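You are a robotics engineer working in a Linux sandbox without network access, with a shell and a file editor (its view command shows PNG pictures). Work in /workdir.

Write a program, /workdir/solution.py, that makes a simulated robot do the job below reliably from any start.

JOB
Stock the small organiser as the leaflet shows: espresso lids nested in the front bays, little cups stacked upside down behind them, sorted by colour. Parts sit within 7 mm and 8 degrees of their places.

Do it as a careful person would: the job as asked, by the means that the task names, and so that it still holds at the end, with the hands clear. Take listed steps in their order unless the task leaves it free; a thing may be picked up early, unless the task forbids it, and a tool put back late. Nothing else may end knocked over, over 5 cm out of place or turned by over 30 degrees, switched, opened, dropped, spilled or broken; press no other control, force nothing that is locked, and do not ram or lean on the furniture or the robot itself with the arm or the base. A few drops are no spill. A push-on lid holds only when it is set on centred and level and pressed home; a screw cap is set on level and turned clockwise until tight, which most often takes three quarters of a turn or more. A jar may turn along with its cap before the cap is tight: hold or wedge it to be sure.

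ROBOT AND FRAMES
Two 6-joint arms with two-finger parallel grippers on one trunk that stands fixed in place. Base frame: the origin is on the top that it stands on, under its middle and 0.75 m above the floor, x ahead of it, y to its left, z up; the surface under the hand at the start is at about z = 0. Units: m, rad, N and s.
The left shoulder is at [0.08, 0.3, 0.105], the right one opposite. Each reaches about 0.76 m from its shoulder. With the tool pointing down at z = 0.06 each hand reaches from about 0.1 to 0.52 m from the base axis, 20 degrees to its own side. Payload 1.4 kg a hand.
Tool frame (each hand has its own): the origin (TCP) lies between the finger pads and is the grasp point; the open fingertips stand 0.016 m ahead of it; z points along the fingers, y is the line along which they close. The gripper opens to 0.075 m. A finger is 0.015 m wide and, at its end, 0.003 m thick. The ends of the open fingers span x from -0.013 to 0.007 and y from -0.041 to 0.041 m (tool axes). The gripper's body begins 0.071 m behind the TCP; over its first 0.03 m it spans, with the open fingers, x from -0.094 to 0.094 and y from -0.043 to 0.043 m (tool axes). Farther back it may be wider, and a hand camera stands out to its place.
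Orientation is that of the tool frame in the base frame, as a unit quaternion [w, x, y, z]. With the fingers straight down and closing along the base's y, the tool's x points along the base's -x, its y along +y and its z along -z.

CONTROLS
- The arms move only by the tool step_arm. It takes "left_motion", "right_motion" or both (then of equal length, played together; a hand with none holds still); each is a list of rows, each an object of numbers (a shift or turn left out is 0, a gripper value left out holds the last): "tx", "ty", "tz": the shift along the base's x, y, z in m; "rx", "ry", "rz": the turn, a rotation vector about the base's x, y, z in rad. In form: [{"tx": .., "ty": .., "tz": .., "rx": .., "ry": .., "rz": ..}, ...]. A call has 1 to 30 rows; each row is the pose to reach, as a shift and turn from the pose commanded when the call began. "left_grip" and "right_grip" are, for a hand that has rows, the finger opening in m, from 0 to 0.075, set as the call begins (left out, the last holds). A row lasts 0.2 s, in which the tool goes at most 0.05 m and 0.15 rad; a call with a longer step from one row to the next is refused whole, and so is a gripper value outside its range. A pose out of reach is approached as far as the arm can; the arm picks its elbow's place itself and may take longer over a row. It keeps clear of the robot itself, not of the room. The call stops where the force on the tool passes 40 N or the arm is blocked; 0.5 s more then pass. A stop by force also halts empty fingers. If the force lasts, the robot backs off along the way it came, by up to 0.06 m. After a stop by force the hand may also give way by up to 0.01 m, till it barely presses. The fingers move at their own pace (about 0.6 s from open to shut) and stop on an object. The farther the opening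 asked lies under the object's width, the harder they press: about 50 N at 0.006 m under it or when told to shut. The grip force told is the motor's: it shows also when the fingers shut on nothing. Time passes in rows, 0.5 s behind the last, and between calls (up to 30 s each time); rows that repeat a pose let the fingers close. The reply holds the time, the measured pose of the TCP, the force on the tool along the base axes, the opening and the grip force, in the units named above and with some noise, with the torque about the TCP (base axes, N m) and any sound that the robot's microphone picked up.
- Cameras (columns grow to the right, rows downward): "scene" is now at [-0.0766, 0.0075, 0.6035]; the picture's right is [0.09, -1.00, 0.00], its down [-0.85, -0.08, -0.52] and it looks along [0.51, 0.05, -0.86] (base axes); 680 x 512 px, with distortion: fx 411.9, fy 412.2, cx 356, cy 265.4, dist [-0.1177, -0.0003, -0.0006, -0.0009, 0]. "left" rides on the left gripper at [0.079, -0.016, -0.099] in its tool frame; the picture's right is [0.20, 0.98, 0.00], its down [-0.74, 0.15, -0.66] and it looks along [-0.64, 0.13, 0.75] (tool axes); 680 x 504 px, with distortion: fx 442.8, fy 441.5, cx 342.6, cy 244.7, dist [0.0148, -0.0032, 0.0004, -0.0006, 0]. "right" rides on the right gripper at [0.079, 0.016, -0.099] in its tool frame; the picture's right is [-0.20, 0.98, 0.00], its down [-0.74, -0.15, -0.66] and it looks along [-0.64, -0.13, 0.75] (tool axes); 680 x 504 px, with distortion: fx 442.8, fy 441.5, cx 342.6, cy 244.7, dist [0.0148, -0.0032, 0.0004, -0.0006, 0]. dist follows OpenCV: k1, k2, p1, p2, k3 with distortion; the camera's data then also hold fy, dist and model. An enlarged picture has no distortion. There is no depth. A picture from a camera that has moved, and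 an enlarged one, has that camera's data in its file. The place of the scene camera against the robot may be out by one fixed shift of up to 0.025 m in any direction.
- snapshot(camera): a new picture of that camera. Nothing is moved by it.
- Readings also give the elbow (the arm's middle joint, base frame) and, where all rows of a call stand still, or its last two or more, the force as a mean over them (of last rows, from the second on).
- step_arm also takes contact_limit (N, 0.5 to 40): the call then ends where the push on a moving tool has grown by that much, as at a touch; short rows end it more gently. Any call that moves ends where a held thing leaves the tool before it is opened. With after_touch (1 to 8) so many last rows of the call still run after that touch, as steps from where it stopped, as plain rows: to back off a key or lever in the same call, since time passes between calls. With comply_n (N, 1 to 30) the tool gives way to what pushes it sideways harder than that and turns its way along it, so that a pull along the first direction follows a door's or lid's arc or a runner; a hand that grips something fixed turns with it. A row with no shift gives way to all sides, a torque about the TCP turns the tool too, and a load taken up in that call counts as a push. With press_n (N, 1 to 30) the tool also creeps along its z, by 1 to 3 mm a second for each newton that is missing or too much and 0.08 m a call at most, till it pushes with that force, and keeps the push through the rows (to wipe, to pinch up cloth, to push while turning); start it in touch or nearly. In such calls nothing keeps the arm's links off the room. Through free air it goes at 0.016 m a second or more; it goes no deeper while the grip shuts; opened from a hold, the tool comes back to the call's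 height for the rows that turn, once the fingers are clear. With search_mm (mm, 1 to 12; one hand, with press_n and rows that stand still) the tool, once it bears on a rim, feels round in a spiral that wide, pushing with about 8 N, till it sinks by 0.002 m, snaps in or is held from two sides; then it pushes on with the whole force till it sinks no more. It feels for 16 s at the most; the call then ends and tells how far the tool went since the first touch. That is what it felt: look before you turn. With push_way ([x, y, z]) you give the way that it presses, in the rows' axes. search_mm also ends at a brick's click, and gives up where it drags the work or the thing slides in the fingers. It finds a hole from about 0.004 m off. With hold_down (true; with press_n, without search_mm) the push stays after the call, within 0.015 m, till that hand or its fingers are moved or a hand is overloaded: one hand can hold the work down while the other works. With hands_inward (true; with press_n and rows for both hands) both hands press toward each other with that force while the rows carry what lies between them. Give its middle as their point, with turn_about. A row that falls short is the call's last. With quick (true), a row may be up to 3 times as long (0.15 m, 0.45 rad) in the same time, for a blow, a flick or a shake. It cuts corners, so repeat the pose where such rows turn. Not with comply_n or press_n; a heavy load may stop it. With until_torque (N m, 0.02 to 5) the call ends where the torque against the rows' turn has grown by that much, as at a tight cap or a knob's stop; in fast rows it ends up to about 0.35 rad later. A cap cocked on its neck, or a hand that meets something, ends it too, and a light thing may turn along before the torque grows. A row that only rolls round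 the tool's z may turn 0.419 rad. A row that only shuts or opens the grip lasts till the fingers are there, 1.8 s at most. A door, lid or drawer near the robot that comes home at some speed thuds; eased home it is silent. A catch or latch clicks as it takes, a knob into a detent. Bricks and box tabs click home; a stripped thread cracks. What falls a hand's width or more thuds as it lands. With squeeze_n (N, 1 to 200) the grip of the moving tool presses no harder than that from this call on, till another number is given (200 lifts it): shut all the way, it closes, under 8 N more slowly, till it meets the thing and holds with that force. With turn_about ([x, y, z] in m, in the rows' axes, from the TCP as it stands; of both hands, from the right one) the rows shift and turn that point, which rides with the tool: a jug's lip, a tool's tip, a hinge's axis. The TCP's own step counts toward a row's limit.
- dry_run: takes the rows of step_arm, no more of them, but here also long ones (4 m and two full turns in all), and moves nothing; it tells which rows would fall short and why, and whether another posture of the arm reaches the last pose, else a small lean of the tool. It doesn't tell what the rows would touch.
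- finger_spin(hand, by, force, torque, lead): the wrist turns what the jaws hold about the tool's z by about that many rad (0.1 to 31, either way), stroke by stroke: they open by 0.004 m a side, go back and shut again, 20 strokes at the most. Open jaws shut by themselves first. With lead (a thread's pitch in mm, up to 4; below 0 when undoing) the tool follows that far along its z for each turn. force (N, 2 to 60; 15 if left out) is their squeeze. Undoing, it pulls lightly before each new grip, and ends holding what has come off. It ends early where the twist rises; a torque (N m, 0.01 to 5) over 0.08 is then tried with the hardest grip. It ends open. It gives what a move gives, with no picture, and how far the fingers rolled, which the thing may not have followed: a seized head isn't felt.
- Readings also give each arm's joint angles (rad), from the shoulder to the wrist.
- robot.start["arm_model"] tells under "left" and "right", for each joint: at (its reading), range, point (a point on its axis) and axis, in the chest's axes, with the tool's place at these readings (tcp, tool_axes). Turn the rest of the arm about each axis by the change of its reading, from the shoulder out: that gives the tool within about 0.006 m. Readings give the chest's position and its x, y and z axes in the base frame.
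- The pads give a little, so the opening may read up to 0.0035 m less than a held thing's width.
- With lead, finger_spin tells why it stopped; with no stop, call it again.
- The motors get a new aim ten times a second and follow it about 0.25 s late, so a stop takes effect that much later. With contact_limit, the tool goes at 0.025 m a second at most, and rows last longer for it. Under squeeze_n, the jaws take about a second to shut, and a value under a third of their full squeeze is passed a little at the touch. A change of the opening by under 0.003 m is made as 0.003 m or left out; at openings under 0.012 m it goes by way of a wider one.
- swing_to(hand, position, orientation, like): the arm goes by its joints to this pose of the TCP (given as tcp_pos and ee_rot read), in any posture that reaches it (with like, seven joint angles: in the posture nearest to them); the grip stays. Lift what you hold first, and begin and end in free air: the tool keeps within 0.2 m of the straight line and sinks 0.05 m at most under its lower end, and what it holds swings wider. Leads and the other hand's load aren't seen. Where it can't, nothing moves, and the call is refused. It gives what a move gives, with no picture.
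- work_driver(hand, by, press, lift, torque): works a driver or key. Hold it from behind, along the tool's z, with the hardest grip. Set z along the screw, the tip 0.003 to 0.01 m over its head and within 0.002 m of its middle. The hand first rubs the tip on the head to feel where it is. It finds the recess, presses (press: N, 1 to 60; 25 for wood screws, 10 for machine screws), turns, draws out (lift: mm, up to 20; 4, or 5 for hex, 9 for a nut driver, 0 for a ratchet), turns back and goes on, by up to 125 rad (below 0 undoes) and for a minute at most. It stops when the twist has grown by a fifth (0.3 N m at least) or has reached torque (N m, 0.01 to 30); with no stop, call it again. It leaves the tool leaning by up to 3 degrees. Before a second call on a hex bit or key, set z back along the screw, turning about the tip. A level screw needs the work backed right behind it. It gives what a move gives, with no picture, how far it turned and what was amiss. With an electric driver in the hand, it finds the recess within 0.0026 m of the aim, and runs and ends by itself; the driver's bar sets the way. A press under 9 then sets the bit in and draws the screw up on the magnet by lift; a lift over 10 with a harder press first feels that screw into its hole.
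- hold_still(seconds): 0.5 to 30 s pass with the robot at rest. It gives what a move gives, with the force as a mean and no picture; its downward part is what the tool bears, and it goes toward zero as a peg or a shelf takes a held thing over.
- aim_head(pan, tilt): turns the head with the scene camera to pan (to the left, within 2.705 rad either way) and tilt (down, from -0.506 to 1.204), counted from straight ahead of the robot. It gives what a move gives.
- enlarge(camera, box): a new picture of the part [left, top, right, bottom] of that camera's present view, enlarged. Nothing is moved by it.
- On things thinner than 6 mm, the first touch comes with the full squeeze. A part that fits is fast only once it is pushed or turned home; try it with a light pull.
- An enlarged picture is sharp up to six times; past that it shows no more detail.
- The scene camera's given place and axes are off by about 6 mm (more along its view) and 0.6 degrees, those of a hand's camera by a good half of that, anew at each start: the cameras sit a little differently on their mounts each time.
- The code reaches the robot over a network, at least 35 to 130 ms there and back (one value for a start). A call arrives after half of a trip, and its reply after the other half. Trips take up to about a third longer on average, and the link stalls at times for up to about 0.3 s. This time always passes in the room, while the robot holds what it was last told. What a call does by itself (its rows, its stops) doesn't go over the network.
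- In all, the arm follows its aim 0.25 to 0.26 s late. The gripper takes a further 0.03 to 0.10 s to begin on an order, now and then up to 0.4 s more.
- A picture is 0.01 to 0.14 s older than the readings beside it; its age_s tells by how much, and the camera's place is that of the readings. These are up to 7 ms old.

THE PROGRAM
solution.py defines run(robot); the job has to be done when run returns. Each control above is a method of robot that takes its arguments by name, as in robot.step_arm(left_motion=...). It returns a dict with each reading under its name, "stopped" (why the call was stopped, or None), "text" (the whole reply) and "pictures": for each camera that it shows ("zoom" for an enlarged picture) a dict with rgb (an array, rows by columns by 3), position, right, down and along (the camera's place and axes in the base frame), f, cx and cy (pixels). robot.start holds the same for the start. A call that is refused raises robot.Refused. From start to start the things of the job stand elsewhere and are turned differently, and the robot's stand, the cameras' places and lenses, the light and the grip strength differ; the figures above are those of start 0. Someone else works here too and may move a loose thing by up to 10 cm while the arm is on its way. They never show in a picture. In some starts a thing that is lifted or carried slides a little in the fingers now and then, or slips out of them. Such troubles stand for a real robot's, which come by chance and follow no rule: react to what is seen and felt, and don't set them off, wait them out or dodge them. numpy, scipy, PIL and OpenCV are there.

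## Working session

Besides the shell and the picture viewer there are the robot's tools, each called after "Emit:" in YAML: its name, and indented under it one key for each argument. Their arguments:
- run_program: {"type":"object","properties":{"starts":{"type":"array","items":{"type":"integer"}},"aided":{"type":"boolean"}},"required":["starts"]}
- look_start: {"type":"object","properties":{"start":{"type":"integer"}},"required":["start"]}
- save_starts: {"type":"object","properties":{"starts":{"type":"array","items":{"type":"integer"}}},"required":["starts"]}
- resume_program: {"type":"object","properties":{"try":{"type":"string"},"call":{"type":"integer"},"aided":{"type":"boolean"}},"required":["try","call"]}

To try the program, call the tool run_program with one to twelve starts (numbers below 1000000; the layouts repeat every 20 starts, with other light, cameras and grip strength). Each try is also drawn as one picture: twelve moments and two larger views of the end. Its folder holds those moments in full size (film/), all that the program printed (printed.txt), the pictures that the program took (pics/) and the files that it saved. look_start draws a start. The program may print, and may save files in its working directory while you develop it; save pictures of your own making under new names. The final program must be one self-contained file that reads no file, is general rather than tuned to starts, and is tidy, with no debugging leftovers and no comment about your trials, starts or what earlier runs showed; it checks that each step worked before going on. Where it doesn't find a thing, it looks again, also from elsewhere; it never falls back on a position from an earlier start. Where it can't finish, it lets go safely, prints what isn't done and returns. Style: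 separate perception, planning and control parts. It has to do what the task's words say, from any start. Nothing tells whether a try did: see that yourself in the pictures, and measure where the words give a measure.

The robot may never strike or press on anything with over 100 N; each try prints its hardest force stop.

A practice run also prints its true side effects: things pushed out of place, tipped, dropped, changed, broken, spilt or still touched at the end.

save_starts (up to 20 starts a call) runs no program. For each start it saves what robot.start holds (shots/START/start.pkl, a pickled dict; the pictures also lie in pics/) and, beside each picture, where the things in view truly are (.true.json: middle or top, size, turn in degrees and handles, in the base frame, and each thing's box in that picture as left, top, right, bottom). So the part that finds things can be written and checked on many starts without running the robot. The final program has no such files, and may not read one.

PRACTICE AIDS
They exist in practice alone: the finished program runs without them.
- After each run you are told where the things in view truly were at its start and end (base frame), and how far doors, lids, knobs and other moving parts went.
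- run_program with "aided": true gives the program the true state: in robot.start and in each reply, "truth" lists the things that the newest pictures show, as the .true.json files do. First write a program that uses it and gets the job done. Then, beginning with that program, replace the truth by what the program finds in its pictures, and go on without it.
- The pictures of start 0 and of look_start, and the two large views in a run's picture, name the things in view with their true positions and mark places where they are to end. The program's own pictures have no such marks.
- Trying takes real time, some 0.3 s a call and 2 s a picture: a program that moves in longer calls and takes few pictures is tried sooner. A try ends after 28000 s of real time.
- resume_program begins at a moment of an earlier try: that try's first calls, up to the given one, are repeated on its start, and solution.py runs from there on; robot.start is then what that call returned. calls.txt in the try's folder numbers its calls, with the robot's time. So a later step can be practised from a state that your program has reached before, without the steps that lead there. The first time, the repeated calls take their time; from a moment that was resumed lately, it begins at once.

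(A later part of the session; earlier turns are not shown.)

```bash
cd /workdir; cat src/i_job.py; cat rec.py
```

```text
# =============================================================================
# The job
# =============================================================================

class Job:
    """Moves one part at a time, and looks over the table with both arms at rest before each move."""
    PATIENCE = 7      # steps in a row that may fail
    MOST_STEPS = 70

    def __init__(self, robot):
        self.robot, self.table = robot, Table()
        self.surveyor = Surveyor(robot, self.table)
        self.arms = {hand: Arm(robot, hand) for hand in HANDS}
        self.planner = None
        self.uncalibrated = list(self.arms.values())
        self.away = None       # the arm that isn't at rest
        self.way_out = None    # the height to which it must rise before it may go sideways
        self.held = None       # the move whose part is in the hand
        self.in_hand = None    # that part's pose in the tool
        self.aim = None        # the hand and the tool pose that are being tried
        self.failures = []     # those that did not work

    def run(self):
        for arm in self.arms.values():
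            self.withdraw(arm)
        failed = 0
        for _ in range(self.MOST_STEPS):
            try:
                self.survey()
                if not self.next_step():
                    break
                failed = 0
            except Trouble as trouble:
                print(f"Trying again, because {trouble}.")
                self.failures += [self.aim] if self.aim else []
                failed += 1
            self.aim = None
            self.go_to_rest()
            if failed >= self.PATIENCE:
                break
        self.report()

    def next_step(self):
        """Returns whether there was anything left to do."""
        bay = next((bay for bay in LEAFLET if self.table.lacking(bay)), None)
        if bay is None:
            return False
        if self.uncalibrated:
            self.calibrate(self.uncalibrated[0])
            return True
        move = self.planner.next_move(bay, self.held)
        if move is None:
            raise Trouble(f"none of the {bay} can be found or reached")
        log('MOVE', move=move)  #DEV
        if self.held is None:
            self.pick(move)
        if move.target.bay is None:
            self.set_down(move)
        else:
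            self.stock(move)
        return True

    def report(self):
        for bay in LEAFLET:
            if self.table.lacking(bay):
                print(f"Not done: {self.table.lacking(bay)} of the {bay} not in place.")

    def survey(self):
        self.table.carried = [self.held.part] if self.held else []
        if not self.surveyor.survey():
            raise Trouble("the organiser is not to be seen")
        self.planner = Planner(self.table, {hand: arm.model for hand, arm in self.arms.items()}, self.failures)
        log('survey', table=self.table)  #DEV

    # ---- Getting about

    def withdraw(self, arm):
        """Takes an arm from where it starts out of the scene camera's sight."""
        found = arm.find_mount(self.robot.start["pictures"][arm.name])
        model = arm.model
        arm.follow([*model.way(arm.pose, model.gate, 8), *model.way(model.gate, model.parking, 12)], grip=OPEN)
        if not found:
            arm.find_mount(arm.picture())

    def route(self, arm, start, end):
        points = gripper_points(arm.gap)
        if self.held:
            points = np.vstack([points, apply(self.in_hand, self.held.part.shape.hull())])
        return self.planner.route(arm.name, start, end, points)

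    def travel(self, arm, goal):
        lead = [arm.pose] if self.away is arm else arm.model.way(arm.pose, arm.model.gate, 12)
        self.away = arm
        arm.follow([*lead, *self.route(arm, lead[-1], goal)])
        arm.settle(goal, 10 * MM)

    def rise(self, arm):
        if self.way_out is not None:
            arm.follow([shifted(arm.pose, (self.way_out - arm.pose[2, 3]) * UP)], pace=0.01)
            self.way_out = None

    def go_to_rest(self):
        for _ in range(3):
            arm = self.away
            if arm is None:
                return
            try:
                self.rise(arm)
                if self.held:
                    self.check_hold(arm)
                gate = arm.model.gate
                arm.follow([*self.route(arm, arm.pose, gate), *arm.model.way(gate, arm.model.parking, 12)],
                           grip=None if self.held else OPEN)
                self.away = None
            except Trouble as trouble:
                print(f"Drawing back again, because {trouble}.")

    # ---- Looking with a hand's camera

    def calibrate(self, arm):
        """Learns how far the arm's readings are out, by looking at the organiser from two sides."""
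        organiser, side = self.table.organiser, arm.model.side
        arm.model.forget()
        for (x, y, z), yaw, lean in (((-0.10, 0.07, 0.125), -20, 15), ((-0.06, 0.12, 0.135), -75, 20)):
            self.travel(arm, organiser @ tool_pose((x, side * y, z), side * yaw * DEG, lean * DEG))
            self.sight_organiser(arm, arm.view())
        self.go_to_rest()
        self.survey()
        if np.linalg.norm(difference(self.table.organiser, organiser) * (1, 1, 1, 0.1, 0.1, 0.1)) > 4 * MM:
            raise Trouble("the organiser has been moved")
        self.uncalibrated.remove(arm)

    def sight_organiser(self, arm, view, lately=None):
        for part in self.table.in_bays():
            if part.shape is CUP:
                view.cover(apply(part.pose, CUP.hull()), 8)
        found = arm.locate(view, ORGANISER, self.table.organiser, lately)
        if found is None:
            raise Trouble("the organiser is not where it was")
        return upright(found[:3, 3], yaw_of(found))

    def sight_part(self, arm, part, lately=None):
        view = arm.view()
        found = arm.locate(view, part.shape, part.pose, lately)
        if found is None:
            raise Trouble(f"the {part} is not there")
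        angle = mark_turn(view, part.shape, found, part.colour)
        log('mark', mark=angle)  #DEV
        if angle is not None:
            part.pose = upright(part.place, yaw_of(found) + angle)
            if abs(angle) > 12 * DEG:
                raise Trouble(f"the {part} is turned otherwise than it seemed")
        return upright(found[:3, 3], yaw_of(part.pose))

    def check_hold(self, arm):
        """Makes sure that the part is in the hand and notes how it sits; returns the view of that."""
        view, part = arm.view(), self.held.part
        seen = arm.see_held(view, part, self.in_hand)
        if seen is None:
            self.held = None
            raise Trouble(f"the {part.colour} {part.shape.name} is not in the hand")
        self.in_hand = seen
        return view

    # ---- Handling a part

    def pick(self, move):
        arm, part, handling = self.arms[move.hand], move.part, HANDLING[move.part.shape]
        site = self.planner.site_at(part.pose)
        self.aim = move.hand, part.pose @ move.grasp
        self.travel(arm, site.look_from(part.pose @ move.grasp))
        pose = self.sight_part(arm, part)
        hover = shifted(pose @ move.grasp, site.hover * UP)
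        arm.follow([hover], grip=handling.opened)
        arm.settle(hover)
        pose = self.sight_part(arm, part, pose)
        self.way_out = hover[2, 3]
        arm.descend(pose @ move.grasp)
        if part.shape is LID and site.bay is None:
            arm.step([(0, 0, -2 * MM, 0, 0, 0)])
        for opening in handling.closing:
            arm.grip(opening)
        log('grip', err=difference(pose @ move.grasp, arm.pose), arm=arm)  #DEV
        self.table.loose.remove(part)
        self.held, self.in_hand = move, inverse(arm.pose) @ pose
        self.rise(arm)
        self.check_hold(arm)

    def tool_for(self, pose):
        return pose @ inverse(self.in_hand)

    def let_go(self, arm, site, pose, opening):
        """Lowers the held part from over the site to pose, and rises without it."""
        self.way_out = self.tool_for(site.pose)[2, 3] + site.hover
        arm.descend(self.tool_for(pose))
        arm.grip(opening)
        log('open', err=difference(self.tool_for(pose), arm.pose), arm=arm)  #DEV
        self.held = None
        self.rise(arm)

    def set_down(self, move):
        arm, site = self.arms[move.hand], move.target
        self.aim = move.hand, site.pose @ move.grasp
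        self.travel(arm, shifted(self.tool_for(site.pose), site.hover * UP))
        self.check_hold(arm)
        self.let_go(arm, site, shifted(site.pose, 1.5 * MM * UP), HANDLING[move.part.shape].opened)
        self.table.loose.append(Part(move.part.shape, move.part.colour, site.pose))

    def stock(self, move):
        arm, site, bay = self.arms[move.hand], move.target, move.target.bay
        seat, handling = inverse(self.table.organiser) @ site.pose, HANDLING[bay.shape]
        self.aim = move.hand, site.pose @ move.grasp
        self.travel(arm, site.look_from(self.tool_for(site.pose)))
        organiser = self.sight_organiser(arm, self.check_hold(arm))
        tool = self.tool_for(organiser @ seat)
        arm.follow([shifted(tool, site.clear * UP), shifted(tool, site.hover * UP)], pace=0.015)
        arm.settle(shifted(tool, site.hover * UP))
        organiser = self.sight_organiser(arm, self.check_hold(arm), organiser)
        drop = handling.drop if self.table.stocked[bay] else 2.5 * MM
        self.let_go(arm, site, shifted(organiser @ seat, drop * UP), handling.released)
        arm.follow([shifted(tool, site.clear * UP), site.look_from(tool)], grip=OPEN)
        self.check_seat(arm, bay, seat, organiser)

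    def check_seat(self, arm, bay, seat, organiser):
        picture = arm.picture()
        organiser = self.sight_organiser(arm, arm.view(picture), organiser)
        view = arm.view(picture)
        fit = search_outline(view, CrownShape(bay.shape), organiser @ seat, belief(4 * MM, 3 * DEG), 10 * MM, 4 * MM)
        angle = mark_turn(view, bay.shape, fit.pose, bay.colour)
        pose = inverse(organiser) @ fit.pose @ upright((0, 0, 0), angle or 0.0)
        log('SEAT', fit=fit, err=difference(pose, seat), mark=angle)  #DEV
        self.table.stocked[bay].append(seat)


def run(robot):
    Job(robot).run()


# ---- dev recording
import pickle as _pk, time as _tm
class Rec:
    def __init__(s,robot):
        s._r=robot; s.start=robot.start; s.Refused=robot.Refused; s.log=[('start',{},robot.start)]; s.truth=robot.start.get('truth'); s.t=0
    def __getattr__(s,n):
        f=getattr(s._r,n)
        def g(**a):
            r=f(**a); s.log.append((n,a,r)); s.t=r.get('time_s',s.t)
            if r.get('truth'): s.truth=r['truth']
            return r
        return g
    def save(s): _pk.dump(s.log,open('log.pkl','wb'))
np.set_printoptions(precision=1,suppress=True,linewidth=200)
def md(d): return np.r_[d[:3]/MM,d[3:]/DEG]
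_R=None; _F=None; _print=print
def print(*a):
    _print(*a)
    if _F: _print('%d t%.0f !!'%(len(_R.log)-1,_R.t),*a,file=_F,flush=True)
def log(tag,fit=None,err=None,arm=None,move=None,table=None,**k):
    o=['%d t%.0f'%(len(_R.log)-1,_R.t) if _R else '',tag]
    if fit is not None: o.append('s%.2f v%.2f'%(fit.support,fit.seen))
    if err is not None: o.append(str(md(err)))
    if arm is not None: o.append('gap %.1f/%.1f Fz %.1f'%(arm.gap/MM,arm.state[arm.name+'_grip_force'],arm.state[arm.name+'_force'][2]))
    if 'mark' in k: m=k.pop('mark'); o.append('mark '+('None' if m is None else '%.0f'%(m/DEG)))
    if move is not None:
        G=move.part.pose@move.grasp; Q=move.target.pose@move.grasp; yaw=lambda G: np.arctan2(-G[0,1],G[1,1])/DEG
        o.append('%s %s lean %.0f yaw %.0f -> %.0f %s cost %.1f'%(move.part,move.hand,np.arcsin(-move.grasp[2,0]*-1)/DEG*-1,yaw(G),yaw(Q),'BAY' if move.target.bay else move.target.pose[:2,3]/MM,move.cost))
    if table is not None:
        o.append('org %s %.1f loose %d all %s'%(table.organiser[:2,3]/MM,yaw_of(table.organiser)/DEG,len(table.loose),table.all_found()))
    if k: o.append(str(k))
    if tag in('SEAT','survey') and _R and _R.truth:
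        T=_R.truth if isinstance(_R.truth,list) else _R.truth['things']
        org=[t for t in T if t['name']=='small organiser']
        if org and tag=='survey':
            O=upright((*org[0]['centre'][:2],0),(org[0]['yaw']+90)*DEG)
            for t in T:
                if t['name'] in('espresso lid','little paper cup'):
                    p=apply(inverse(O),t['centre'])/MM
                    if abs(p[0])<80 and abs(p[1])<101: o.append('\n      TRUE %s %s z %.0f yaw %.0f tilt %s'%(t['name'][-3:],np.array([p[0]-np.sign(p[0])*38.3,p[1]-np.sign(p[1])*49.5]),t['foot_top_z'][0]*1000,t['yaw']-org[0]['yaw'],t['tilt']))
                    elif t['tilt']>3: o.append('\n      TRUE TIPPED %s'%t)
    _print(*o,file=_F,flush=True)
_run=run
def run(robot):
    global _R,_F
    _R=Rec(robot); _F=open('dev.txt','w')
    try: _run(_R)
    finally: _R.save()
```

```bash
cd /workdir; cat src/c_edges.py src/d_parts.py
```

```text
# =============================================================================
# Perception: pictures, and outlines fitted to their edges
# =============================================================================

class View:
    """A picture with its lens and the pose of its camera."""

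    def __init__(self, picture, pose=None):
        self.rgb = np.asarray(picture["rgb"], np.float32)
        self.height, self.width = self.rgb.shape[:2]
        self.focal = np.array([picture["f"], picture.get("fy", picture["f"])])
        self.centre = np.array([picture["cx"], picture["cy"]])
        self.bend = picture["dist"][0] if "dist" in picture else 0.0
        if pose is None:
            axes = np.c_[picture["right"], picture["down"], picture["along"]]
            pose = make_pose(picture["position"], Rotation.from_matrix(axes).as_matrix())
        self.pose = pose
        self.smooth = cv2.GaussianBlur(self.rgb, (0, 0), 1.0)
        self.open = np.zeros((self.height, self.width), np.uint8)
        self.open[3:-3, 3:-3] = 1
        self._edge_maps = {}

    @property
    def eye(self):
        return self.pose[:3, 3]

    def project(self, points):
        local = (np.asarray(points) - self.eye) @ self.pose[:3, :3]
        flat = local[..., :2] / np.maximum(local[..., 2:], 0.005)
        square = np.minimum((flat ** 2).sum(-1, keepdims=True), 2.0)
        return flat * (1 + self.bend * square) * self.focal + self.centre

    def pixel_size(self, point):
        """Metres to a pixel at this point."""
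        return max((point - self.eye) @ self.pose[:3, 2], 0.03) / self.focal[0]

    def silhouette(self, points, margin):
        """A mask of the pixels behind the convex hull of these points."""
        hull = cv2.convexHull(np.clip(self.project(points), -5000, 5000).astype(np.int32))
        mask = cv2.fillConvexPoly(np.zeros_like(self.open), hull, 1)
        return cv2.polylines(mask, [hull], True, 1, 2 * margin) > 0

    def cover(self, points, margin=4):
        self.open[self.silhouette(points, margin)] = 0

    def shows(self, pixels):
        u = np.clip(np.rint(pixels[..., 0]), 0, self.width - 1).astype(int)
        v = np.clip(np.rint(pixels[..., 1]), 0, self.height - 1).astype(int)
        return self.open[v, u] > 0

    def read(self, pixels, image=None):
        """Interpolates the image at a grid (rows x columns x 2) of pixels."""
        image = self.smooth if image is None else image
        return cv2.remap(image, pixels.astype(np.float32), None, cv2.INTER_LINEAR,
                         borderMode=cv2.BORDER_REPLICATE)

    def edge_map(self, blur):
        """Edge strength and doubled edge angle as a vector in each pixel, widened by blur."""
        if blur not in self._edge_maps:
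            gx = cv2.Sobel(self.smooth, cv2.CV_32F, 1, 0, scale=1 / 8)
            gy = cv2.Sobel(self.smooth, cv2.CV_32F, 0, 1, scale=1 / 8)
            xx, yy, xy = (gx * gx).mean(2), (gy * gy).mean(2), (gx * gy).mean(2)
            field = np.dstack([xx - yy, 2 * xy]) / (xx + yy + 3.0 ** 2)[..., None]
            self._edge_maps[blur] = cv2.GaussianBlur(field * self.open[..., None], (0, 0), blur)
        return self._edge_maps[blur]


def outline_in(view, shape, pose):
    """The shape's outline as this view would show it: points, their pixels and pixel normals."""
    points, tangents = shape.outline(apply(inverse(pose), view.eye))
    points, tangents = apply(pose, points), tangents @ pose[:3, :3].T
    pixels = view.project(points)
    along = view.project(points + 1e-4 * tangents) - pixels
    along /= np.linalg.norm(along, axis=1, keepdims=True) + 1e-12
    return points, pixels, np.c_[along[:, 1], -along[:, 0]]


def edges_across(view, pixels, normals, reach):
    """The edges met along each normal within reach pixels: their offsets and strengths (0 to 1)."""
    steps = np.arange(-reach - 2, reach + 3)
    tangents = np.c_[-normals[:, 1], normals[:, 0]]
    line = pixels[:, None] + steps[None, :, None] * normals[:, None]
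    sides = [view.read(line + s * tangents[:, None]) for s in (-3, -1, 1, 3)]
    profile = sum(sides) / 4
    slope = np.sqrt(((profile[:, 2:] - profile[:, :-2]) ** 2).mean(2)) / 2
    lengthwise = np.sqrt(((sides[3] - sides[0]) ** 2).mean(2))[:, 2:-2] / 6
    before, middle, after = slope[:, :-2], slope[:, 1:-1], slope[:, 2:]
    peak = (middle > before) & (middle >= after) & view.shows(line[:, 2:-2])
    offsets = steps[2:-2] + np.where(peak, 0.5 * (before - after) / np.minimum(
        before - 2 * middle + after, -1e-6), 0)
    strength = middle ** 2 / (middle ** 2 + 2.0 ** 2 + 4 * lengthwise ** 2)
    return offsets, strength * peak


@dataclass
class Fit:
    pose: np.ndarray
    support: float      # how well edges back the part of the outline that is in view, 0 to 1
    seen: float         # the share of the outline that is in view
    spread: np.ndarray  # covariance of the pose

    @property
    def merit(self):
        return self.support * self.seen ** 0.5


def belief(shift, tilt, yaw=None, height=None):
    """The covariance of a pose, from its standard deviations."""
    yaw = tilt if yaw is None else yaw
    height = shift if height is None else height
    return np.diag(np.array([shift, shift, height, tilt, tilt, yaw]) ** 2)


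def fit_outline(view, shape, pose, spread, start=None, widths=(5, 3, 2, 1.3, 1.0, 0.8)):
    """Draws the outline onto the nearest edges, from a prior pose with the given covariance."""
    prior, pose = pose, pose if start is None else start
    stiffness = np.linalg.inv(spread)
    for width in widths:
        points, pixels, normals = outline_in(view, shape, pose)
        shown = view.shows(pixels)
        if shown.sum() < 12:
            return Fit(prior, 0.0, 0.0, spread)
        points, pixels, normals = points[shown], pixels[shown], normals[shown]
        offsets, strength = edges_across(view, pixels, normals, int(3 * width) + 1)
        push = np.stack([((view.project(points + 1e-4 * axis) - pixels) * normals).sum(1) / 1e-4
                         for axis in np.eye(3)], 1)
        jacobian = np.c_[push, np.cross(points - pose[:3, 3], push)]
        step, to_prior = np.zeros(6), difference(prior, pose)
        for _ in range(5):
            nearness = strength * np.exp(-0.5 * ((offsets - (jacobian @ step)[:, None]) / width) ** 2)
            total = nearness.sum(1) + 1e-9
            weight = total / (total + 0.2) / (2 * width) ** 2
            aim = (nearness * offsets).sum(1) / total
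            information = jacobian.T @ (jacobian * weight[:, None]) + stiffness
            step = np.linalg.solve(information, jacobian.T @ (weight * aim) + stiffness @ to_prior)
        pose = moved(pose, step)
    nearness = strength * np.exp(-0.5 * ((offsets - (jacobian @ step)[:, None]) / 1.2) ** 2)
    return Fit(pose, float(nearness.max(1).mean()), float(shown.mean()), np.linalg.inv(information))


def score_shifts(view, shape, pose, shifts, blur, count=90):
    """How well the picture's edges follow the outline at each of many shifts of the pose."""
    points, _, normals = outline_in(view, shape, pose)
    chosen = np.linspace(0, len(points) - 1, min(count, len(points))).astype(int)
    points, normals = points[chosen], normals[chosen]
    doubled = np.c_[normals[:, 0] ** 2 - normals[:, 1] ** 2, 2 * normals[:, 0] * normals[:, 1]]
    pixels = view.project(points[None] + shifts[:, None])
    agreement = (view.read(pixels, view.edge_map(blur)) * doubled).sum(2)
    shown = view.shows(pixels)
    return (agreement * shown).sum(1) / np.sqrt(len(points) * np.maximum(shown.sum(1), 1))


def search_outline(view, shape, pose, spread, reach, depth=0.0, yaws=(0.0,), tries=4):
    """The best fit within reach across the line of sight and within depth along it."""
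    sight = pose[:3, 3] - view.eye
    sight /= np.linalg.norm(sight)
    across = np.cross(sight, view.pose[:3, 0])
    across /= np.linalg.norm(across)
    pitch = max(4 * view.pixel_size(pose[:3, 3]), reach / 20)
    flat = pitch * np.arange(-int(reach / pitch), int(reach / pitch) + 1)
    deep = np.linspace(-depth, depth, 2 * int(np.ceil(depth / 0.008)) + 1)
    grid = np.stack(np.meshgrid(flat, flat, deep, indexing="ij"), -1)
    shifts = grid @ np.array([across, np.cross(sight, across), sight])
    starts = []
    for yaw in yaws:
        turned = pose @ upright((0, 0, 0), yaw)
        scores = score_shifts(view, shape, turned, shifts.reshape(-1, 3), 3).reshape(grid.shape[:3])
        peaks = scores >= ndimage.maximum_filter(scores, (3, 3, 1))
        starts += [(s, turned, shift) for s, shift in zip(scores[peaks], shifts[peaks])]
    starts.sort(key=lambda start: -start[0])
    fits = [fit_outline(view, shape, pose, spread, shifted(turned, shift))
            for _, turned, shift in starts[:tries]]
    return max(fits, key=lambda fit: fit.merit)


# =============================================================================
# Perception: colours and marks of the parts
# =============================================================================

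def colours_at(view, pose, points, normals=None):
    """The colours at a grid of points of a thing, and where the view really shows them."""
    points = apply(pose, points)
    pixels = view.project(points)
    shown = view.shows(pixels)
    if normals is not None:
        sight = view.eye - points
        facing = (sight * (normals @ pose[:3, :3].T)).sum(-1) / np.linalg.norm(sight, axis=-1)
        shown &= facing > 0.25
    return view.read(pixels, view.rgb), shown


def cone_grid(shape, angles, heights):
    """Points and normals on the slanted wall, a row for each height."""
    radii = np.interp(heights, (shape.rim_height, shape.height), (shape.cone_radius, shape.top_radius))
    slope = (shape.cone_radius - shape.top_radius) / (shape.height - shape.rim_height)
    points = np.array([ring(r, z, angles) for r, z in zip(radii, heights)])
    return points, np.broadcast_to(ring(1, slope, angles) / np.hypot(1, slope), points.shape)


def colour_of(view, shape, pose):
    """'white', 'black' or 'brown', judged against the table round the part."""
    angles = np.linspace(0, 2 * np.pi, 48, endpoint=False)
    wall = cone_grid(shape, angles, shape.height * np.linspace(0.45, 0.85, 5))
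    own, own_shown = colours_at(view, pose, *wall)
    around, around_shown = colours_at(view, pose, np.array([ring(r, 0, angles) for r in (0.042, 0.048, 0.054)]))
    if own_shown.sum() < 10 or around_shown.sum() < 10:
        return None
    own, around = np.median(own[own_shown], 0) + 3, around[around_shown] + 3
    table = np.median(around[around.sum(1) >= np.percentile(around.sum(1), 60)], 0)
    relative = own / table
    if shape is CUP:
        return "brown" if relative[0] > 1.6 * relative[2] else "white" if relative.mean() > 0.28 else None
    return "white" if relative.mean() > 0.36 else "black"


def peak_of(scores, period):
    """The angle of the best of evenly spaced scores, its score, and the best score well away from it."""
    best, count = int(np.argmax(scores)), len(scores)
    apart = np.abs(wrap((np.arange(count) - best) * period / count, period)) > 25 * DEG
    return best * period / count, scores[best], scores[apart].max()


def sip_hole_turn(view, pose):
    """The turn about a lid's axis that brings its sip hole onto its -x axis, or None.

    The hole shows whatever is behind it, so it is told by its oval edge. Edges are complex numbers of doubled angle.
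    """
    angles, radii = np.arange(360) * DEG, np.arange(15.0, 24.1, 0.5) * MM
    colours, shown = colours_at(view, pose, np.array([ring(r, LID.height, angles + np.pi) for r in radii]))
    level = ndimage.gaussian_filter(np.log(colours + 12), (0.7, 1.0, 0), mode=("nearest", "wrap", "nearest"))
    slope = (np.roll(level, -1, 1) - np.roll(level, 1, 1)) / (2 * DEG * SIP_HOLE_AT)
    slope = MM * (slope + 1j * np.gradient(level, radii, axis=0))
    edges = shown * (slope ** 2).mean(2) / ((np.abs(slope) ** 2).mean(2) + 0.08 ** 2)
    half_length, half_width = SIP_HOLE_HALF_SIZE
    along, scores = wrap(angles)[None] * SIP_HOLE_AT / half_length, []
    for centre in SIP_HOLE_AT + np.linspace(-0.8, 0.8, 5) * MM:
        outward = (radii[:, None] - centre) / half_width
        size, normal = np.hypot(along, outward), along / half_length + 1j * outward / half_width + 1e-6
        weight = (size > 0.5) * np.exp(-0.5 * ((size - 1) * size / np.abs(normal) / (0.35 * MM)) ** 2)
        oval = weight * (normal / np.abs(normal)) ** 2 / weight.sum()
        scores.append(slide(edges.real, oval.real) + slide(edges.imag, oval.imag))
    angle, best, rival = peak_of(np.max(scores, 0), 2 * np.pi)
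    return angle if best > 0.45 and best > 1.4 * rival else None


def slide(values, pattern):
    """The sum of values under a pattern, for each circular shift of the pattern along the rows."""
    spectrum = np.fft.rfft(values.astype(float), axis=1) * np.fft.rfft(pattern.astype(float), axis=1).conj()
    return np.fft.irfft(spectrum.sum(0), values.shape[1])


def print_turn(view, pose, colour):
    """The turn about a cup's axis that brings its print where the leaflet has it, or None."""
    heights = np.arange(4.0, 58.0) * MM
    colours, shown = colours_at(view, pose, *cone_grid(CUP, np.arange(360) * DEG, heights))
    level = np.log(colours + 8)
    patch, sprig = np.zeros((2, len(heights), 360), np.uint8)
    for half in (0, 180):
        cv2.rectangle(patch, (CUP_PATCH[0] + half, CUP_PATCH[1] - 4), (CUP_PATCH[2] + half, CUP_PATCH[3] - 4), 1, -1)
        for leaf in CUP_SPRIG:
            cv2.fillPoly(sprig, [np.array(leaf) + (half, -4)], 1)

    def detail(image):
        weight = shown.astype(float)
        near, far = (ndimage.gaussian_filter(image * weight, s, mode=("nearest", "wrap")) / np.maximum(
            ndimage.gaussian_filter(weight, s, mode=("nearest", "wrap")), 1e-3) for s in ((0.7, 1.2), (5, 8)))
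        return (near - far) * weight

    scores, power, energy = 0, 0, 0
    for image, pattern in ((level[..., 2] - level[..., 0], patch * (0.8 if colour == "white" else 0.6)),
                           (-level.mean(2), sprig * (1.0 if colour == "white" else 0.6))):
        near, far = (ndimage.gaussian_filter(pattern, s, mode=("nearest", "wrap")) for s in ((0.7, 1.2), (5, 8)))
        seen = detail(image)
        scores, power = scores + slide(seen, near - far), power + slide(shown, (near - far) ** 2)
        energy += (seen ** 2).sum()
    angle, best, rival = peak_of((scores / np.sqrt((power + 5) * (energy + 1e-6)))[:180], np.pi)
    return angle if best > 0.15 and best > 2 * rival else None


def mark_turn(view, shape, pose, colour):
    """The turn about the part's axis that makes yaw 0 the leaflet's; None if its mark can't be seen."""
    angle = sip_hole_turn(view, pose) if shape is LID else print_turn(view, pose, colour)
    return None if angle is None else wrap(angle, shape.period)
```

```bash
cd /workdir; cat src/e_survey.py; cat t6.py; cat t21.py; cat t23.py; cat ed.py; cat pv.py; ls runs
```

```text
# =============================================================================
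# Perception: the whole table in the scene camera
# =============================================================================

GRID_PITCH = 4 * MM
GRID_ORIGIN = np.array([-0.1, -0.64])
GRID = GRID_ORIGIN + GRID_PITCH * np.stack(np.meshgrid(np.arange(210), np.arange(320), indexing="ij"), -1)
TALLEST = 0.15


@dataclass(eq=False)
class Part:
    shape: RoundShape
    colour: str
    pose: np.ndarray    # its yaw is that of the part's mark

    @property
    def place(self):
        return self.pose[:3, 3]

    def __str__(self):
        return f"{self.colour} {self.shape.name} at ({self.place[0]:.3f}, {self.place[1]:.3f})"


def flat_shifts(xs, ys, z=0.0):
    return np.stack(np.meshgrid(xs, ys, [z], indexing="ij"), -1).reshape(-1, 3)


def on_table(view, point):
    """Where the line of sight through the point meets the table."""
    return view.eye + (point - view.eye) * view.eye[2] / (view.eye[2] - point[2])


def find_organiser(view):
    """The organiser anywhere before the robot, in a picture of the whole table."""
    starts = []
    for x, y, yaw in itertools.product((0.27, 0.41), (-0.2, 0.0, 0.2), np.arange(-30, 31, 5) * DEG):
        shifts = flat_shifts(np.arange(-0.07, 0.07, 0.005), np.arange(-0.1, 0.1, 0.005))
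        scores = score_shifts(view, ORGANISER, upright((x, y, 0), yaw), shifts, 2.5)
        starts.append((scores.max(), upright((x, y, 0) + shifts[scores.argmax()], yaw)))
    starts.sort(key=lambda start: -start[0])
    spread = belief(0.02, 0.7 * DEG, yaw=5 * DEG)
    return max((fit_outline(view, ORGANISER, pose, spread) for _, pose in starts[:6]), key=lambda fit: fit.merit)


def find_fixture(view, shape, known):
    """The pose of a large thing that stands square to the table, or None. It is first looked for where it was."""
    spread = belief(0.01, 0.3 * DEG, yaw=3 * DEG, height=1 * MM)
    if known is not None:
        fit = fit_outline(view, shape, known, spread)
        if fit.merit > 0.5:
            return fit.pose
    shifts, fits = flat_shifts(np.arange(0.3, 0.68, 0.004), np.arange(-0.3, 0.3, 0.004)), []
    for pose in (make_pose((0, y, 0)) for y in (-0.3, 0.3)):
        best = shifts[score_shifts(view, shape, pose, shifts, 2.5).argmax()]
        fits.append(fit_outline(view, shape, shifted(pose, best), spread))
    fit = max(fits, key=lambda fit: fit.merit)
    return fit.pose if fit.merit > 0.45 else known


def round_things(view):
    """Whatever looks like a lid or a cup standing on the table, the likeliest first: (shape, fit)."""
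    tile, steps = 0.08, np.arange(-0.04, 0.04, 0.0025)
    xs, ys = 0.08 + tile * np.arange(8), -0.48 + tile * np.arange(13)
    shifts, spread, found = flat_shifts(steps, steps), belief(0.005, 0.3 * DEG, height=0.002), []
    for shape in (LID, CUP):
        scores = np.block([[score_shifts(view, shape, make_pose((x, y, 0)), shifts, 1, 50).reshape(len(steps), -1)
                            for y in ys] for x in xs])
        peaks = np.argwhere((scores >= ndimage.maximum_filter(scores, 9)) & (scores > 0.15))
        for i, j in sorted(peaks, key=lambda peak: -scores[tuple(peak)])[:30]:
            pose = make_pose((xs[0] + steps[0] + 0.0025 * i, ys[0] + steps[0] + 0.0025 * j, 0))
            fit = fit_outline(view, shape, pose, spread, widths=(1.5, 1.0, 0.8))
            if fit.seen > 0.5 and fit.merit > 0.36:
                found.append((shape, fit))
    return sorted(found, key=lambda item: -item[1].merit)


def clutter_heights(view, organiser, known):
    """How high something unknown may stand on each grid cell, where the view shows no table, mat or known hull."""
    level = np.log(cv2.GaussianBlur(view.rgb, (0, 0), 1.5) + 6)
    sample = view.project(apply(organiser, flat_shifts(np.linspace(-0.18, -0.11, 8), np.linspace(-0.1, 0.1, 12))))
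    relative = level - np.median(view.read(sample[None], level)[0], 0)
    slope = np.hypot(*np.gradient(level.mean(2)))
    table = (relative.mean(2) > -1.0) & (relative[..., 0] - relative[..., 2] < 0.3) & (slope < 0.035)
    mat = (relative[..., 0] - relative[..., 1] > 0.3) & (relative[..., 0] > -1.8)
    labels, count = ndimage.label(ndimage.binary_opening(table, np.ones((3, 3))))
    large = np.flatnonzero(np.bincount(labels.ravel(), minlength=count + 1) > 2500)
    bare = np.isin(labels, large[large > 0]) | ndimage.binary_opening(mat, np.ones((3, 3)))
    for hull in known:
        bare |= view.silhouette(hull, 5)
    taken = ndimage.binary_opening(~bare, np.ones((8, 8))).astype(np.float32)
    heights, standing = np.zeros(GRID.shape[:2]), np.ones(GRID.shape[:2], bool)
    for z in np.arange(0, TALLEST + 0.001, 0.01):
        standing &= view.read(view.project(np.dstack([GRID, np.full(GRID.shape[:2], z)])), taken) > 0.5
        heights[standing] = z
    return heights


class Table:
    """What is known of the things on the table."""

    def __init__(self):
        self.organiser = None
        self.fixtures = {BOARD: None, BIG_ORGANISER: None}
        self.loose = []
        self.carried = []
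        self.stocked = {bay: [] for bay in LEAFLET}    # the parts' poses in the organiser
        self.clutter = None

    def lacking(self, bay):
        return bay.count - len(self.stocked[bay])

    def all_found(self):
        return all(len(bay.own(self.loose + self.carried)) >= self.lacking(bay) for bay in LEAFLET)

    def in_bays(self, but=None):
        return [Part(bay.shape, bay.colour, self.organiser @ pose)
                for bay in LEAFLET if bay is not but for pose in self.stocked[bay]]

    def things(self, but_part=None, but_bay=None):
        """The shape and pose of the known things, the organiser aside."""
        fixtures = [(shape, pose) for shape, pose in self.fixtures.items() if pose is not None]
        return fixtures + [(part.shape, part.pose) for part in self.loose + self.in_bays(but_bay) if part is not but_part]

    def hulls(self):
        hulls = [apply(pose, shape.hull()) for shape, pose in [(ORGANISER, self.organiser), *self.things()]]
        big = self.fixtures[BIG_ORGANISER]
        return hulls if big is None else hulls + [apply(big, hull) for hull in BIG_ORGANISER.cup_hulls()]

    def bay_at(self, place):
        local = apply(inverse(self.organiser), place)
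        return next((bay for bay in LEAFLET if np.all(np.abs(local - bay.floor)[:2] < BAY_HALF_SIZE)), None)

    def is_free(self, place):
        """Whether a part that isn't known yet could stand here."""
        outside = np.abs(apply(inverse(self.organiser), place)[:2]) - (ORGANISER.half_depth, ORGANISER.half_width)
        return outside.max() > 0.02 and all(np.linalg.norm(part.place - place) > 0.052 for part in self.loose)


class Surveyor:
    """Keeps the table up to date with the scene camera. The arms must be out of its sight."""
    AIMS = ((0.0, 0.95), (-0.45, 0.95), (0.45, 0.95), (0.0, 1.2))

    def __init__(self, robot, table):
        self.robot, self.table = robot, table
        self.aim = None
        self.lift, self.twist = 0.0, np.eye(3)    # by which the camera's given pose is put right

    def _view(self, picture):
        view = View(picture)
        view.pose = make_pose(view.eye + self.lift * UP, view.pose[:3, :3] @ self.twist)
        return view

    def wide(self, aim):
        if aim != self.aim:
            self.robot.aim_head(pan=aim[0], tilt=aim[1])
            self.aim = aim
        return self._view(self.robot.snapshot(camera="scene")["pictures"]["scene"])

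    def enlarged(self, wide, points):
        """A new, enlarged picture of where these points lie in the wide view."""
        pixels, whole = wide.project(points), np.array([wide.width, wide.height])
        size = whole * np.clip(((np.ptp(pixels, axis=0) + 24) / whole).max(), 1 / 5, 1)
        corner = np.clip((pixels.min(0) + pixels.max(0) - size) / 2, 0, whole - size)
        box = [int(value) for value in (*corner, *(corner + size))]
        return self._view(self.robot.enlarge(camera="scene", box=box)["pictures"]["zoom"])

    def survey(self):
        """Returns whether the organiser was found."""
        for aim in self.AIMS:
            wide = self.wide(aim)
            if self._track_organiser(wide):
                break
        else:
            return False
        if aim != self.AIMS[0]:
            wide = self.wide(self.AIMS[0])
        self.table.fixtures = {shape: find_fixture(wide, shape, pose) for shape, pose in self.table.fixtures.items()}
        self.table.loose = [part for part in self.table.loose if self._still_there(wide, part)]
        if self.table.in_bays():
            self._inspect(wide)
        self._cover(wide)
        if not self.table.all_found():
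            self._discover(wide)
        for aim in self.AIMS[1:]:
            if not self.table.all_found():
                self._discover(self._cover(self.wide(aim)))
        self.table.clutter = clutter_heights(wide, self.table.organiser, self.table.hulls())
        return True

    def _cover(self, view):
        view.cover(apply(self.table.organiser, ORGANISER.hull()), 2)
        for part in self.table.in_bays():
            view.cover(apply(part.pose, part.shape.hull()), 3)
        return view

    def _track_organiser(self, wide):
        known = self.table.organiser
        if known is not None:
            fit = fit_outline(wide, ORGANISER, known, belief(4 * MM, 0.05 * DEG, yaw=2 * DEG, height=0.2 * MM))
            step = difference(fit.pose, known)
            if fit.merit > 0.4 and np.linalg.norm(step[:3]) < 2 * MM and abs(step[5]) < 1 * DEG:
                return True
        fit = find_organiser(wide)
        if fit.merit < 0.35:
            return False
        close = self.enlarged(wide, apply(fit.pose, ORGANISER.hull()))
        tilt = 0.7 * DEG if known is None else 0.1 * DEG
        fit = search_outline(close, ORGANISER, upright(fit.pose[:3, 3], yaw_of(fit.pose)),
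                             belief(0.015, tilt, yaw=2 * DEG), 6 * MM, 8 * MM)
        if fit.merit < 0.4:
            return False
        if known is None:
            level = upright((0, 0, 0), yaw_of(fit.pose))[:3, :3] @ fit.pose[:3, :3].T
            place = close.eye + level @ (fit.pose[:3, 3] - close.eye)
            self.lift, self.twist = -place[2], close.pose[:3, :3].T @ level @ close.pose[:3, :3]
            wide.pose = make_pose(wide.eye + self.lift * UP, wide.pose[:3, :3] @ self.twist)
            self.table.organiser = upright(place * (1, 1, 0), yaw_of(fit.pose))
        else:
            self.table.organiser = upright(on_table(close, fit.pose[:3, 3]), yaw_of(fit.pose))
        return True

    def _inspect(self, wide):
        box = np.vstack([ORGANISER.hull(), *(apply(bay.seat(bay.count - 1), bay.shape.hull()) for bay in LEAFLET)])
        close = self.enlarged(wide, apply(self.table.organiser, box))
        organiser = fit_outline(close, ORGANISER, self.table.organiser, belief(2 * MM, 0.05 * DEG, 1 * DEG, 0.2 * MM))
        log('insp', fit=organiser, err=difference(organiser.pose, self.table.organiser))  #DEV
        for bay in LEAFLET:
            if self.table.stocked[bay]:
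                seat = organiser.pose @ self.table.stocked[bay][-1]
                fit = search_outline(close, CrownShape(bay.shape), seat, belief(4 * MM, 3 * DEG, height=1 * MM), 8 * MM)
                angle = mark_turn(close, bay.shape, fit.pose, bay.colour)
                log('BAY', fit=fit, err=difference(fit.pose, seat), mark=angle, bay=str(bay))  #DEV

    def _still_there(self, wide, part):
        fit = fit_outline(wide, part.shape, part.pose, belief(3 * MM, 0.3 * DEG, height=1 * MM), widths=(1.5, 1.0, 0.8))
        return fit.merit > 0.36 and np.linalg.norm(fit.pose[:3, 3] - part.place) < 4 * MM

    def _discover(self, wide):
        """Adds the parts that the wide view hints at and an enlarged one bears out."""
        hints = [(shape, fit.pose) for shape, fit in round_things(wide)]
        for _ in range(8):
            hints = [hint for hint in hints if self.table.is_free(hint[1][:3, 3])]
            if not hints or self.table.all_found():
                return
            near = [np.linalg.norm(pose[:3, 3] - hints[0][1][:3, 3]) < 0.15 for _, pose in hints]
            group = list(itertools.compress(hints, near))
            hints = list(itertools.compress(hints, np.logical_not(near)))
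            close = self.enlarged(wide, np.vstack([apply(pose, shape.hull()) for shape, pose in group]))
            spread = belief(5 * MM, 0.3 * DEG, height=3 * MM)
            fits = [(shape, search_outline(close, shape, pose, spread, 6 * MM, tries=2)) for shape, pose in group]
            for shape, fit in sorted(fits, key=lambda item: -item[1].merit):
                self._admit(close, shape, fit)

    def _admit(self, view, shape, fit):
        place, colour = on_table(view, fit.pose[:3, 3]), colour_of(view, shape, fit.pose)
        if fit.merit > 0.42 and colour and self.table.is_free(place):
            angle = mark_turn(view, shape, fit.pose, colour)
            if angle is not None or fit.merit > 0.6:
                yaw = yaw_of(fit.pose) + (angle or 0.0)
                self.table.loose.append(Part(shape, colour, upright(place, yaw)))


from dev import *
exec(open('rec.py').read())
import time
def bigorg(T):
    # true clutter of the big organiser etc. from the truth list
    lid=[t for t in T if t['name']=='cup lid' and t['centre'][1]>0.2][0]['centre']
    cups=[t for t in T if t['name']=='paper cup']
    def dist(p):
        x=p[...,0]-(lid[0]-0.056); y=p[...,1]-(lid[1]-0.056); z=p[...,2]
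        d=np.maximum.reduce([-x,-y,z-np.interp(x,(0,0.18),(0.054,0.136))])
        for t in T:
            if t['name'] in('paper cup','cup lid'):
                d=np.minimum(d,np.maximum.reduce([np.hypot(p[...,0]-t['centre'][0],p[...,1]-t['centre'][1])-t['size'][0]/2,z-t['foot_top_z'][1],t['foot_top_z'][0]-z]))
        return d.min(-1)
    return dist
for d in sorted(glob.glob('runs/008_*')):
    if len(sys.argv)>1 and d.split('start')[1] not in sys.argv[1:]: continue
    r=Replay.__new__(Replay)
    r.rec=pickle.load(open(d+'/log.pkl','rb')); r.start=r.rec[0][2]; r.k=4
    t=Table(); s=Surveyor(r,t); s.survey()
    T=r.rec[6][2]['truth']; T=T if isinstance(T,list) else T['things']
    o=[x for x in T if x['name']=='small organiser'][0]; shift=np.r_[np.array(o['centre'][:2])-t.organiser[:2,3],0]
    dist=bigorg(json.load(open(glob.glob('/workdir/shots/%d/**/*scene*.true.json'%(int(d.split('start')[1])%20),recursive=True)[0]))['things'])
    models={h:Arm(r,h).model for h in HANDS}
    print(d,[(p[:2,3]/MM).round() for _,p in t.things()[:2]]); n=0
    for bay in LEAFLET:
        while t.lacking(bay):
            t0=time.time(); P=Planner(t,models,[]); m=P.next_move(bay); dt=time.time()-t0
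            if m is None: print('   NO MOVE',bay); break
            G=m.part.pose@m.grasp; Q=m.target.pose@m.grasp
            yaw=lambda G: np.arctan2(-G[0,1],G[1,1])/DEG
            pts=gripper_points(HANDLING[bay.shape].opened); n+=1
            load=apply(inverse(m.grasp),m.part.shape.hull())
            t.loose.remove(m.part)
            rt=P.route(m.hand,shifted(G,HOVER*UP),m.target.look_from(Q) if m.target.bay else shifted(Q,HOVER*UP),np.vstack([gripper_points(0.06),load]))
            print('  %-30s %-5s lean %2.0f yaw %4.0f -> %4.0f %s cost %5.1f | known %3.0f %3.0f clut %3.0f %3.0f true %3.0f %3.0f | z %3.0f rt %3.0f %3.0f | %.1fs'%(m.part,m.hand,np.arccos(-G[2,2])/DEG,yaw(G),yaw(Q),'BAY        ' if m.target.bay else '(%3.0f,%5.0f)'%tuple(Q[:2,3]/MM),m.cost,
              P.room.to_known(apply(G,pts))/MM,P.room.to_known(apply(Q,gripper_points(HANDLING[bay.shape].released)),None,m.target.bay)/MM,P.room.to_clutter(apply(G,pts)[None])[0]/MM,P.room.to_clutter(apply(Q,pts)[None])[0]/MM,dist(apply(G,pts)+shift)/MM,dist(apply(G@STANDOFF,pts)+shift)/MM,
              np.array(rt)[:,2,3].max()/MM,P.room.to_known(apply(np.array(rt),np.vstack([pts,load]))).min()/MM,dist(apply(np.array(rt),np.vstack([pts,load]))+shift).min()/MM,dt))
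            if m.target.bay: t.stocked[bay].append(bay.seat(len(t.stocked[bay])))
            else: t.loose.append(Part(m.part.shape,m.part.colour,m.target.pose))
            if n>30: break
import re,sys,glob,numpy as np
np.set_printoptions(precision=1,suppress=True,linewidth=200)
R={}
for f in sorted(sum([glob.glob('runs/'+a+'*/dev.txt') for a in sys.argv[1:]],[])):
    shape=None; phase=None; last=None
    for l in open(f):
        w=l.split()
        if len(w)<3: continue
        tag=w[2]; v=re.search(r'\[([^\]]*)\]',l); s=re.search(r's(\d\.\d\d) v(\d\.\d\d)',l)
        v=np.array(v.group(1).split(),float) if v and tag not in('MOVE','survey') and w[0]!='TRUE' else None
        if tag=='MOVE': shape=w[4]; phase='pick'
        if tag=='grip': R.setdefault((shape,'at grip'),[]).append(np.r_[0,0,last]); phase='carry'; n=0
        if tag=='open': R.setdefault((shape,'at open'),[]).append(np.r_[0,0,last]); phase='seat'
        if tag.startswith('down'): last=v
        if s and shape:
            key=tag+(' again' if 'True' in l else '')+' '+phase
            if tag=='held': key+=' first' if n==0 else ''; n+=1
            R.setdefault((shape,key),[]).append(np.r_[float(s.group(1))*100,float(s.group(2))*100,v if v is not None else np.zeros(6)])
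        if tag in('grip','open'): R.setdefault((shape,tag),[]).append(np.r_[0,0,v])
for k in sorted(R):
    a=np.array(R[k]); print('%-28s n%3d'%(' '.join(k),len(a)),'s',np.percentile(a[:,0],(0,10,50)).round(),'v',np.percentile(a[:,1],(0,50)).round(),'mean',a[:,2:].mean(0),'max',np.abs(a[:,2:]).max(0))
# replays a run with its own program, collecting the arguments of mark_turn
import sys,pickle,glob,os,dataclasses,types
d=sys.argv[1]
src=open(sys.argv[2] if len(sys.argv)>2 else d+'/solution.py').read()
M=types.ModuleType('m'); sys.modules['m']=M; exec(src,M.__dict__)
rec=pickle.load(open(d+'/log.pkl','rb'))
class R:
    class Refused(Exception): pass
    start=rec[0][2]; k=0
    def __getattr__(s,n):
        def g(**a):
            s.k+=1
            if s.k>=len(rec) or rec[s.k][0]!=n: raise SystemExit('diverged at %d'%s.k)
            return rec[s.k][2]
        return g
r=R(); out=[]; mt=M.mark_turn
def mark_turn(view,shape,pose,colour):
    a=mt(view,shape,pose,colour); out.append((r.k,shape.name,colour,view.pose.copy(),view.open.copy(),pose.copy(),a,sys._getframe(1).f_code.co_name)); return a
M.mark_turn=mark_turn; M.log=lambda *a,**k:None
try: M.Job(r).run()
finally: pickle.dump(out,open(d+'/marks.pkl','wb')); print(d,r.k,len(rec),len(out))
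def sub(f,a,b,n=1):
    f='/workdir/src/'+f if '/' not in f else f
    s=open(f).read(); assert a in s,(f,a); open(f,'w').write(s.replace(a,b,n))
def between(f,a,b,new):
    f='/workdir/src/'+f if '/' not in f else f
    s=open(f).read(); i=s.index(a); j=s.index(b,i+1) if b else len(s); open(f,'w').write(s[:i]+new+s[j:])
from dev import *
# pv.py run cols scale gamma call call ...   (pictures by call index; a-b ranges take all hand pictures)
d=glob.glob('runs/'+sys.argv[1])[0]; rec=pickle.load(open(d+'/log.pkl','rb')); ims=[]
for a in sys.argv[5:]:
    ks=range(int(a.split('-')[0]),int(a.split('-')[1])+1) if '-' in a else [int(a)]
    for k in ks:
        if k<len(rec):
            for n,p in (rec[k][2].get('pictures') or {}).items():
                if '-' in a and n not in HANDS: continue
                ims.append(label(np.ascontiguousarray((255*(np.asarray(p['rgb'])/255)**float(sys.argv[4])).astype(np.uint8)),'%d %s'%(k,n),(5,30),1.0))
sheet(ims,cols=int(sys.argv[2]),scale=float(sys.argv[3]))
002_start11
003_start11
004_start11
005_start11
006_start11
007_start11
008_start1
008_start12
008_start13
008_start2
008_start23
008_start29
008_start4
008_start6
009_start1
010_start0
010_start1
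010_start13
010_start9
011_start0
011_start21
011_start29
011_start33
012_start21
013_start21
014_start0
014_start21
014_start29
014_start33
015_start0
016_start21
```

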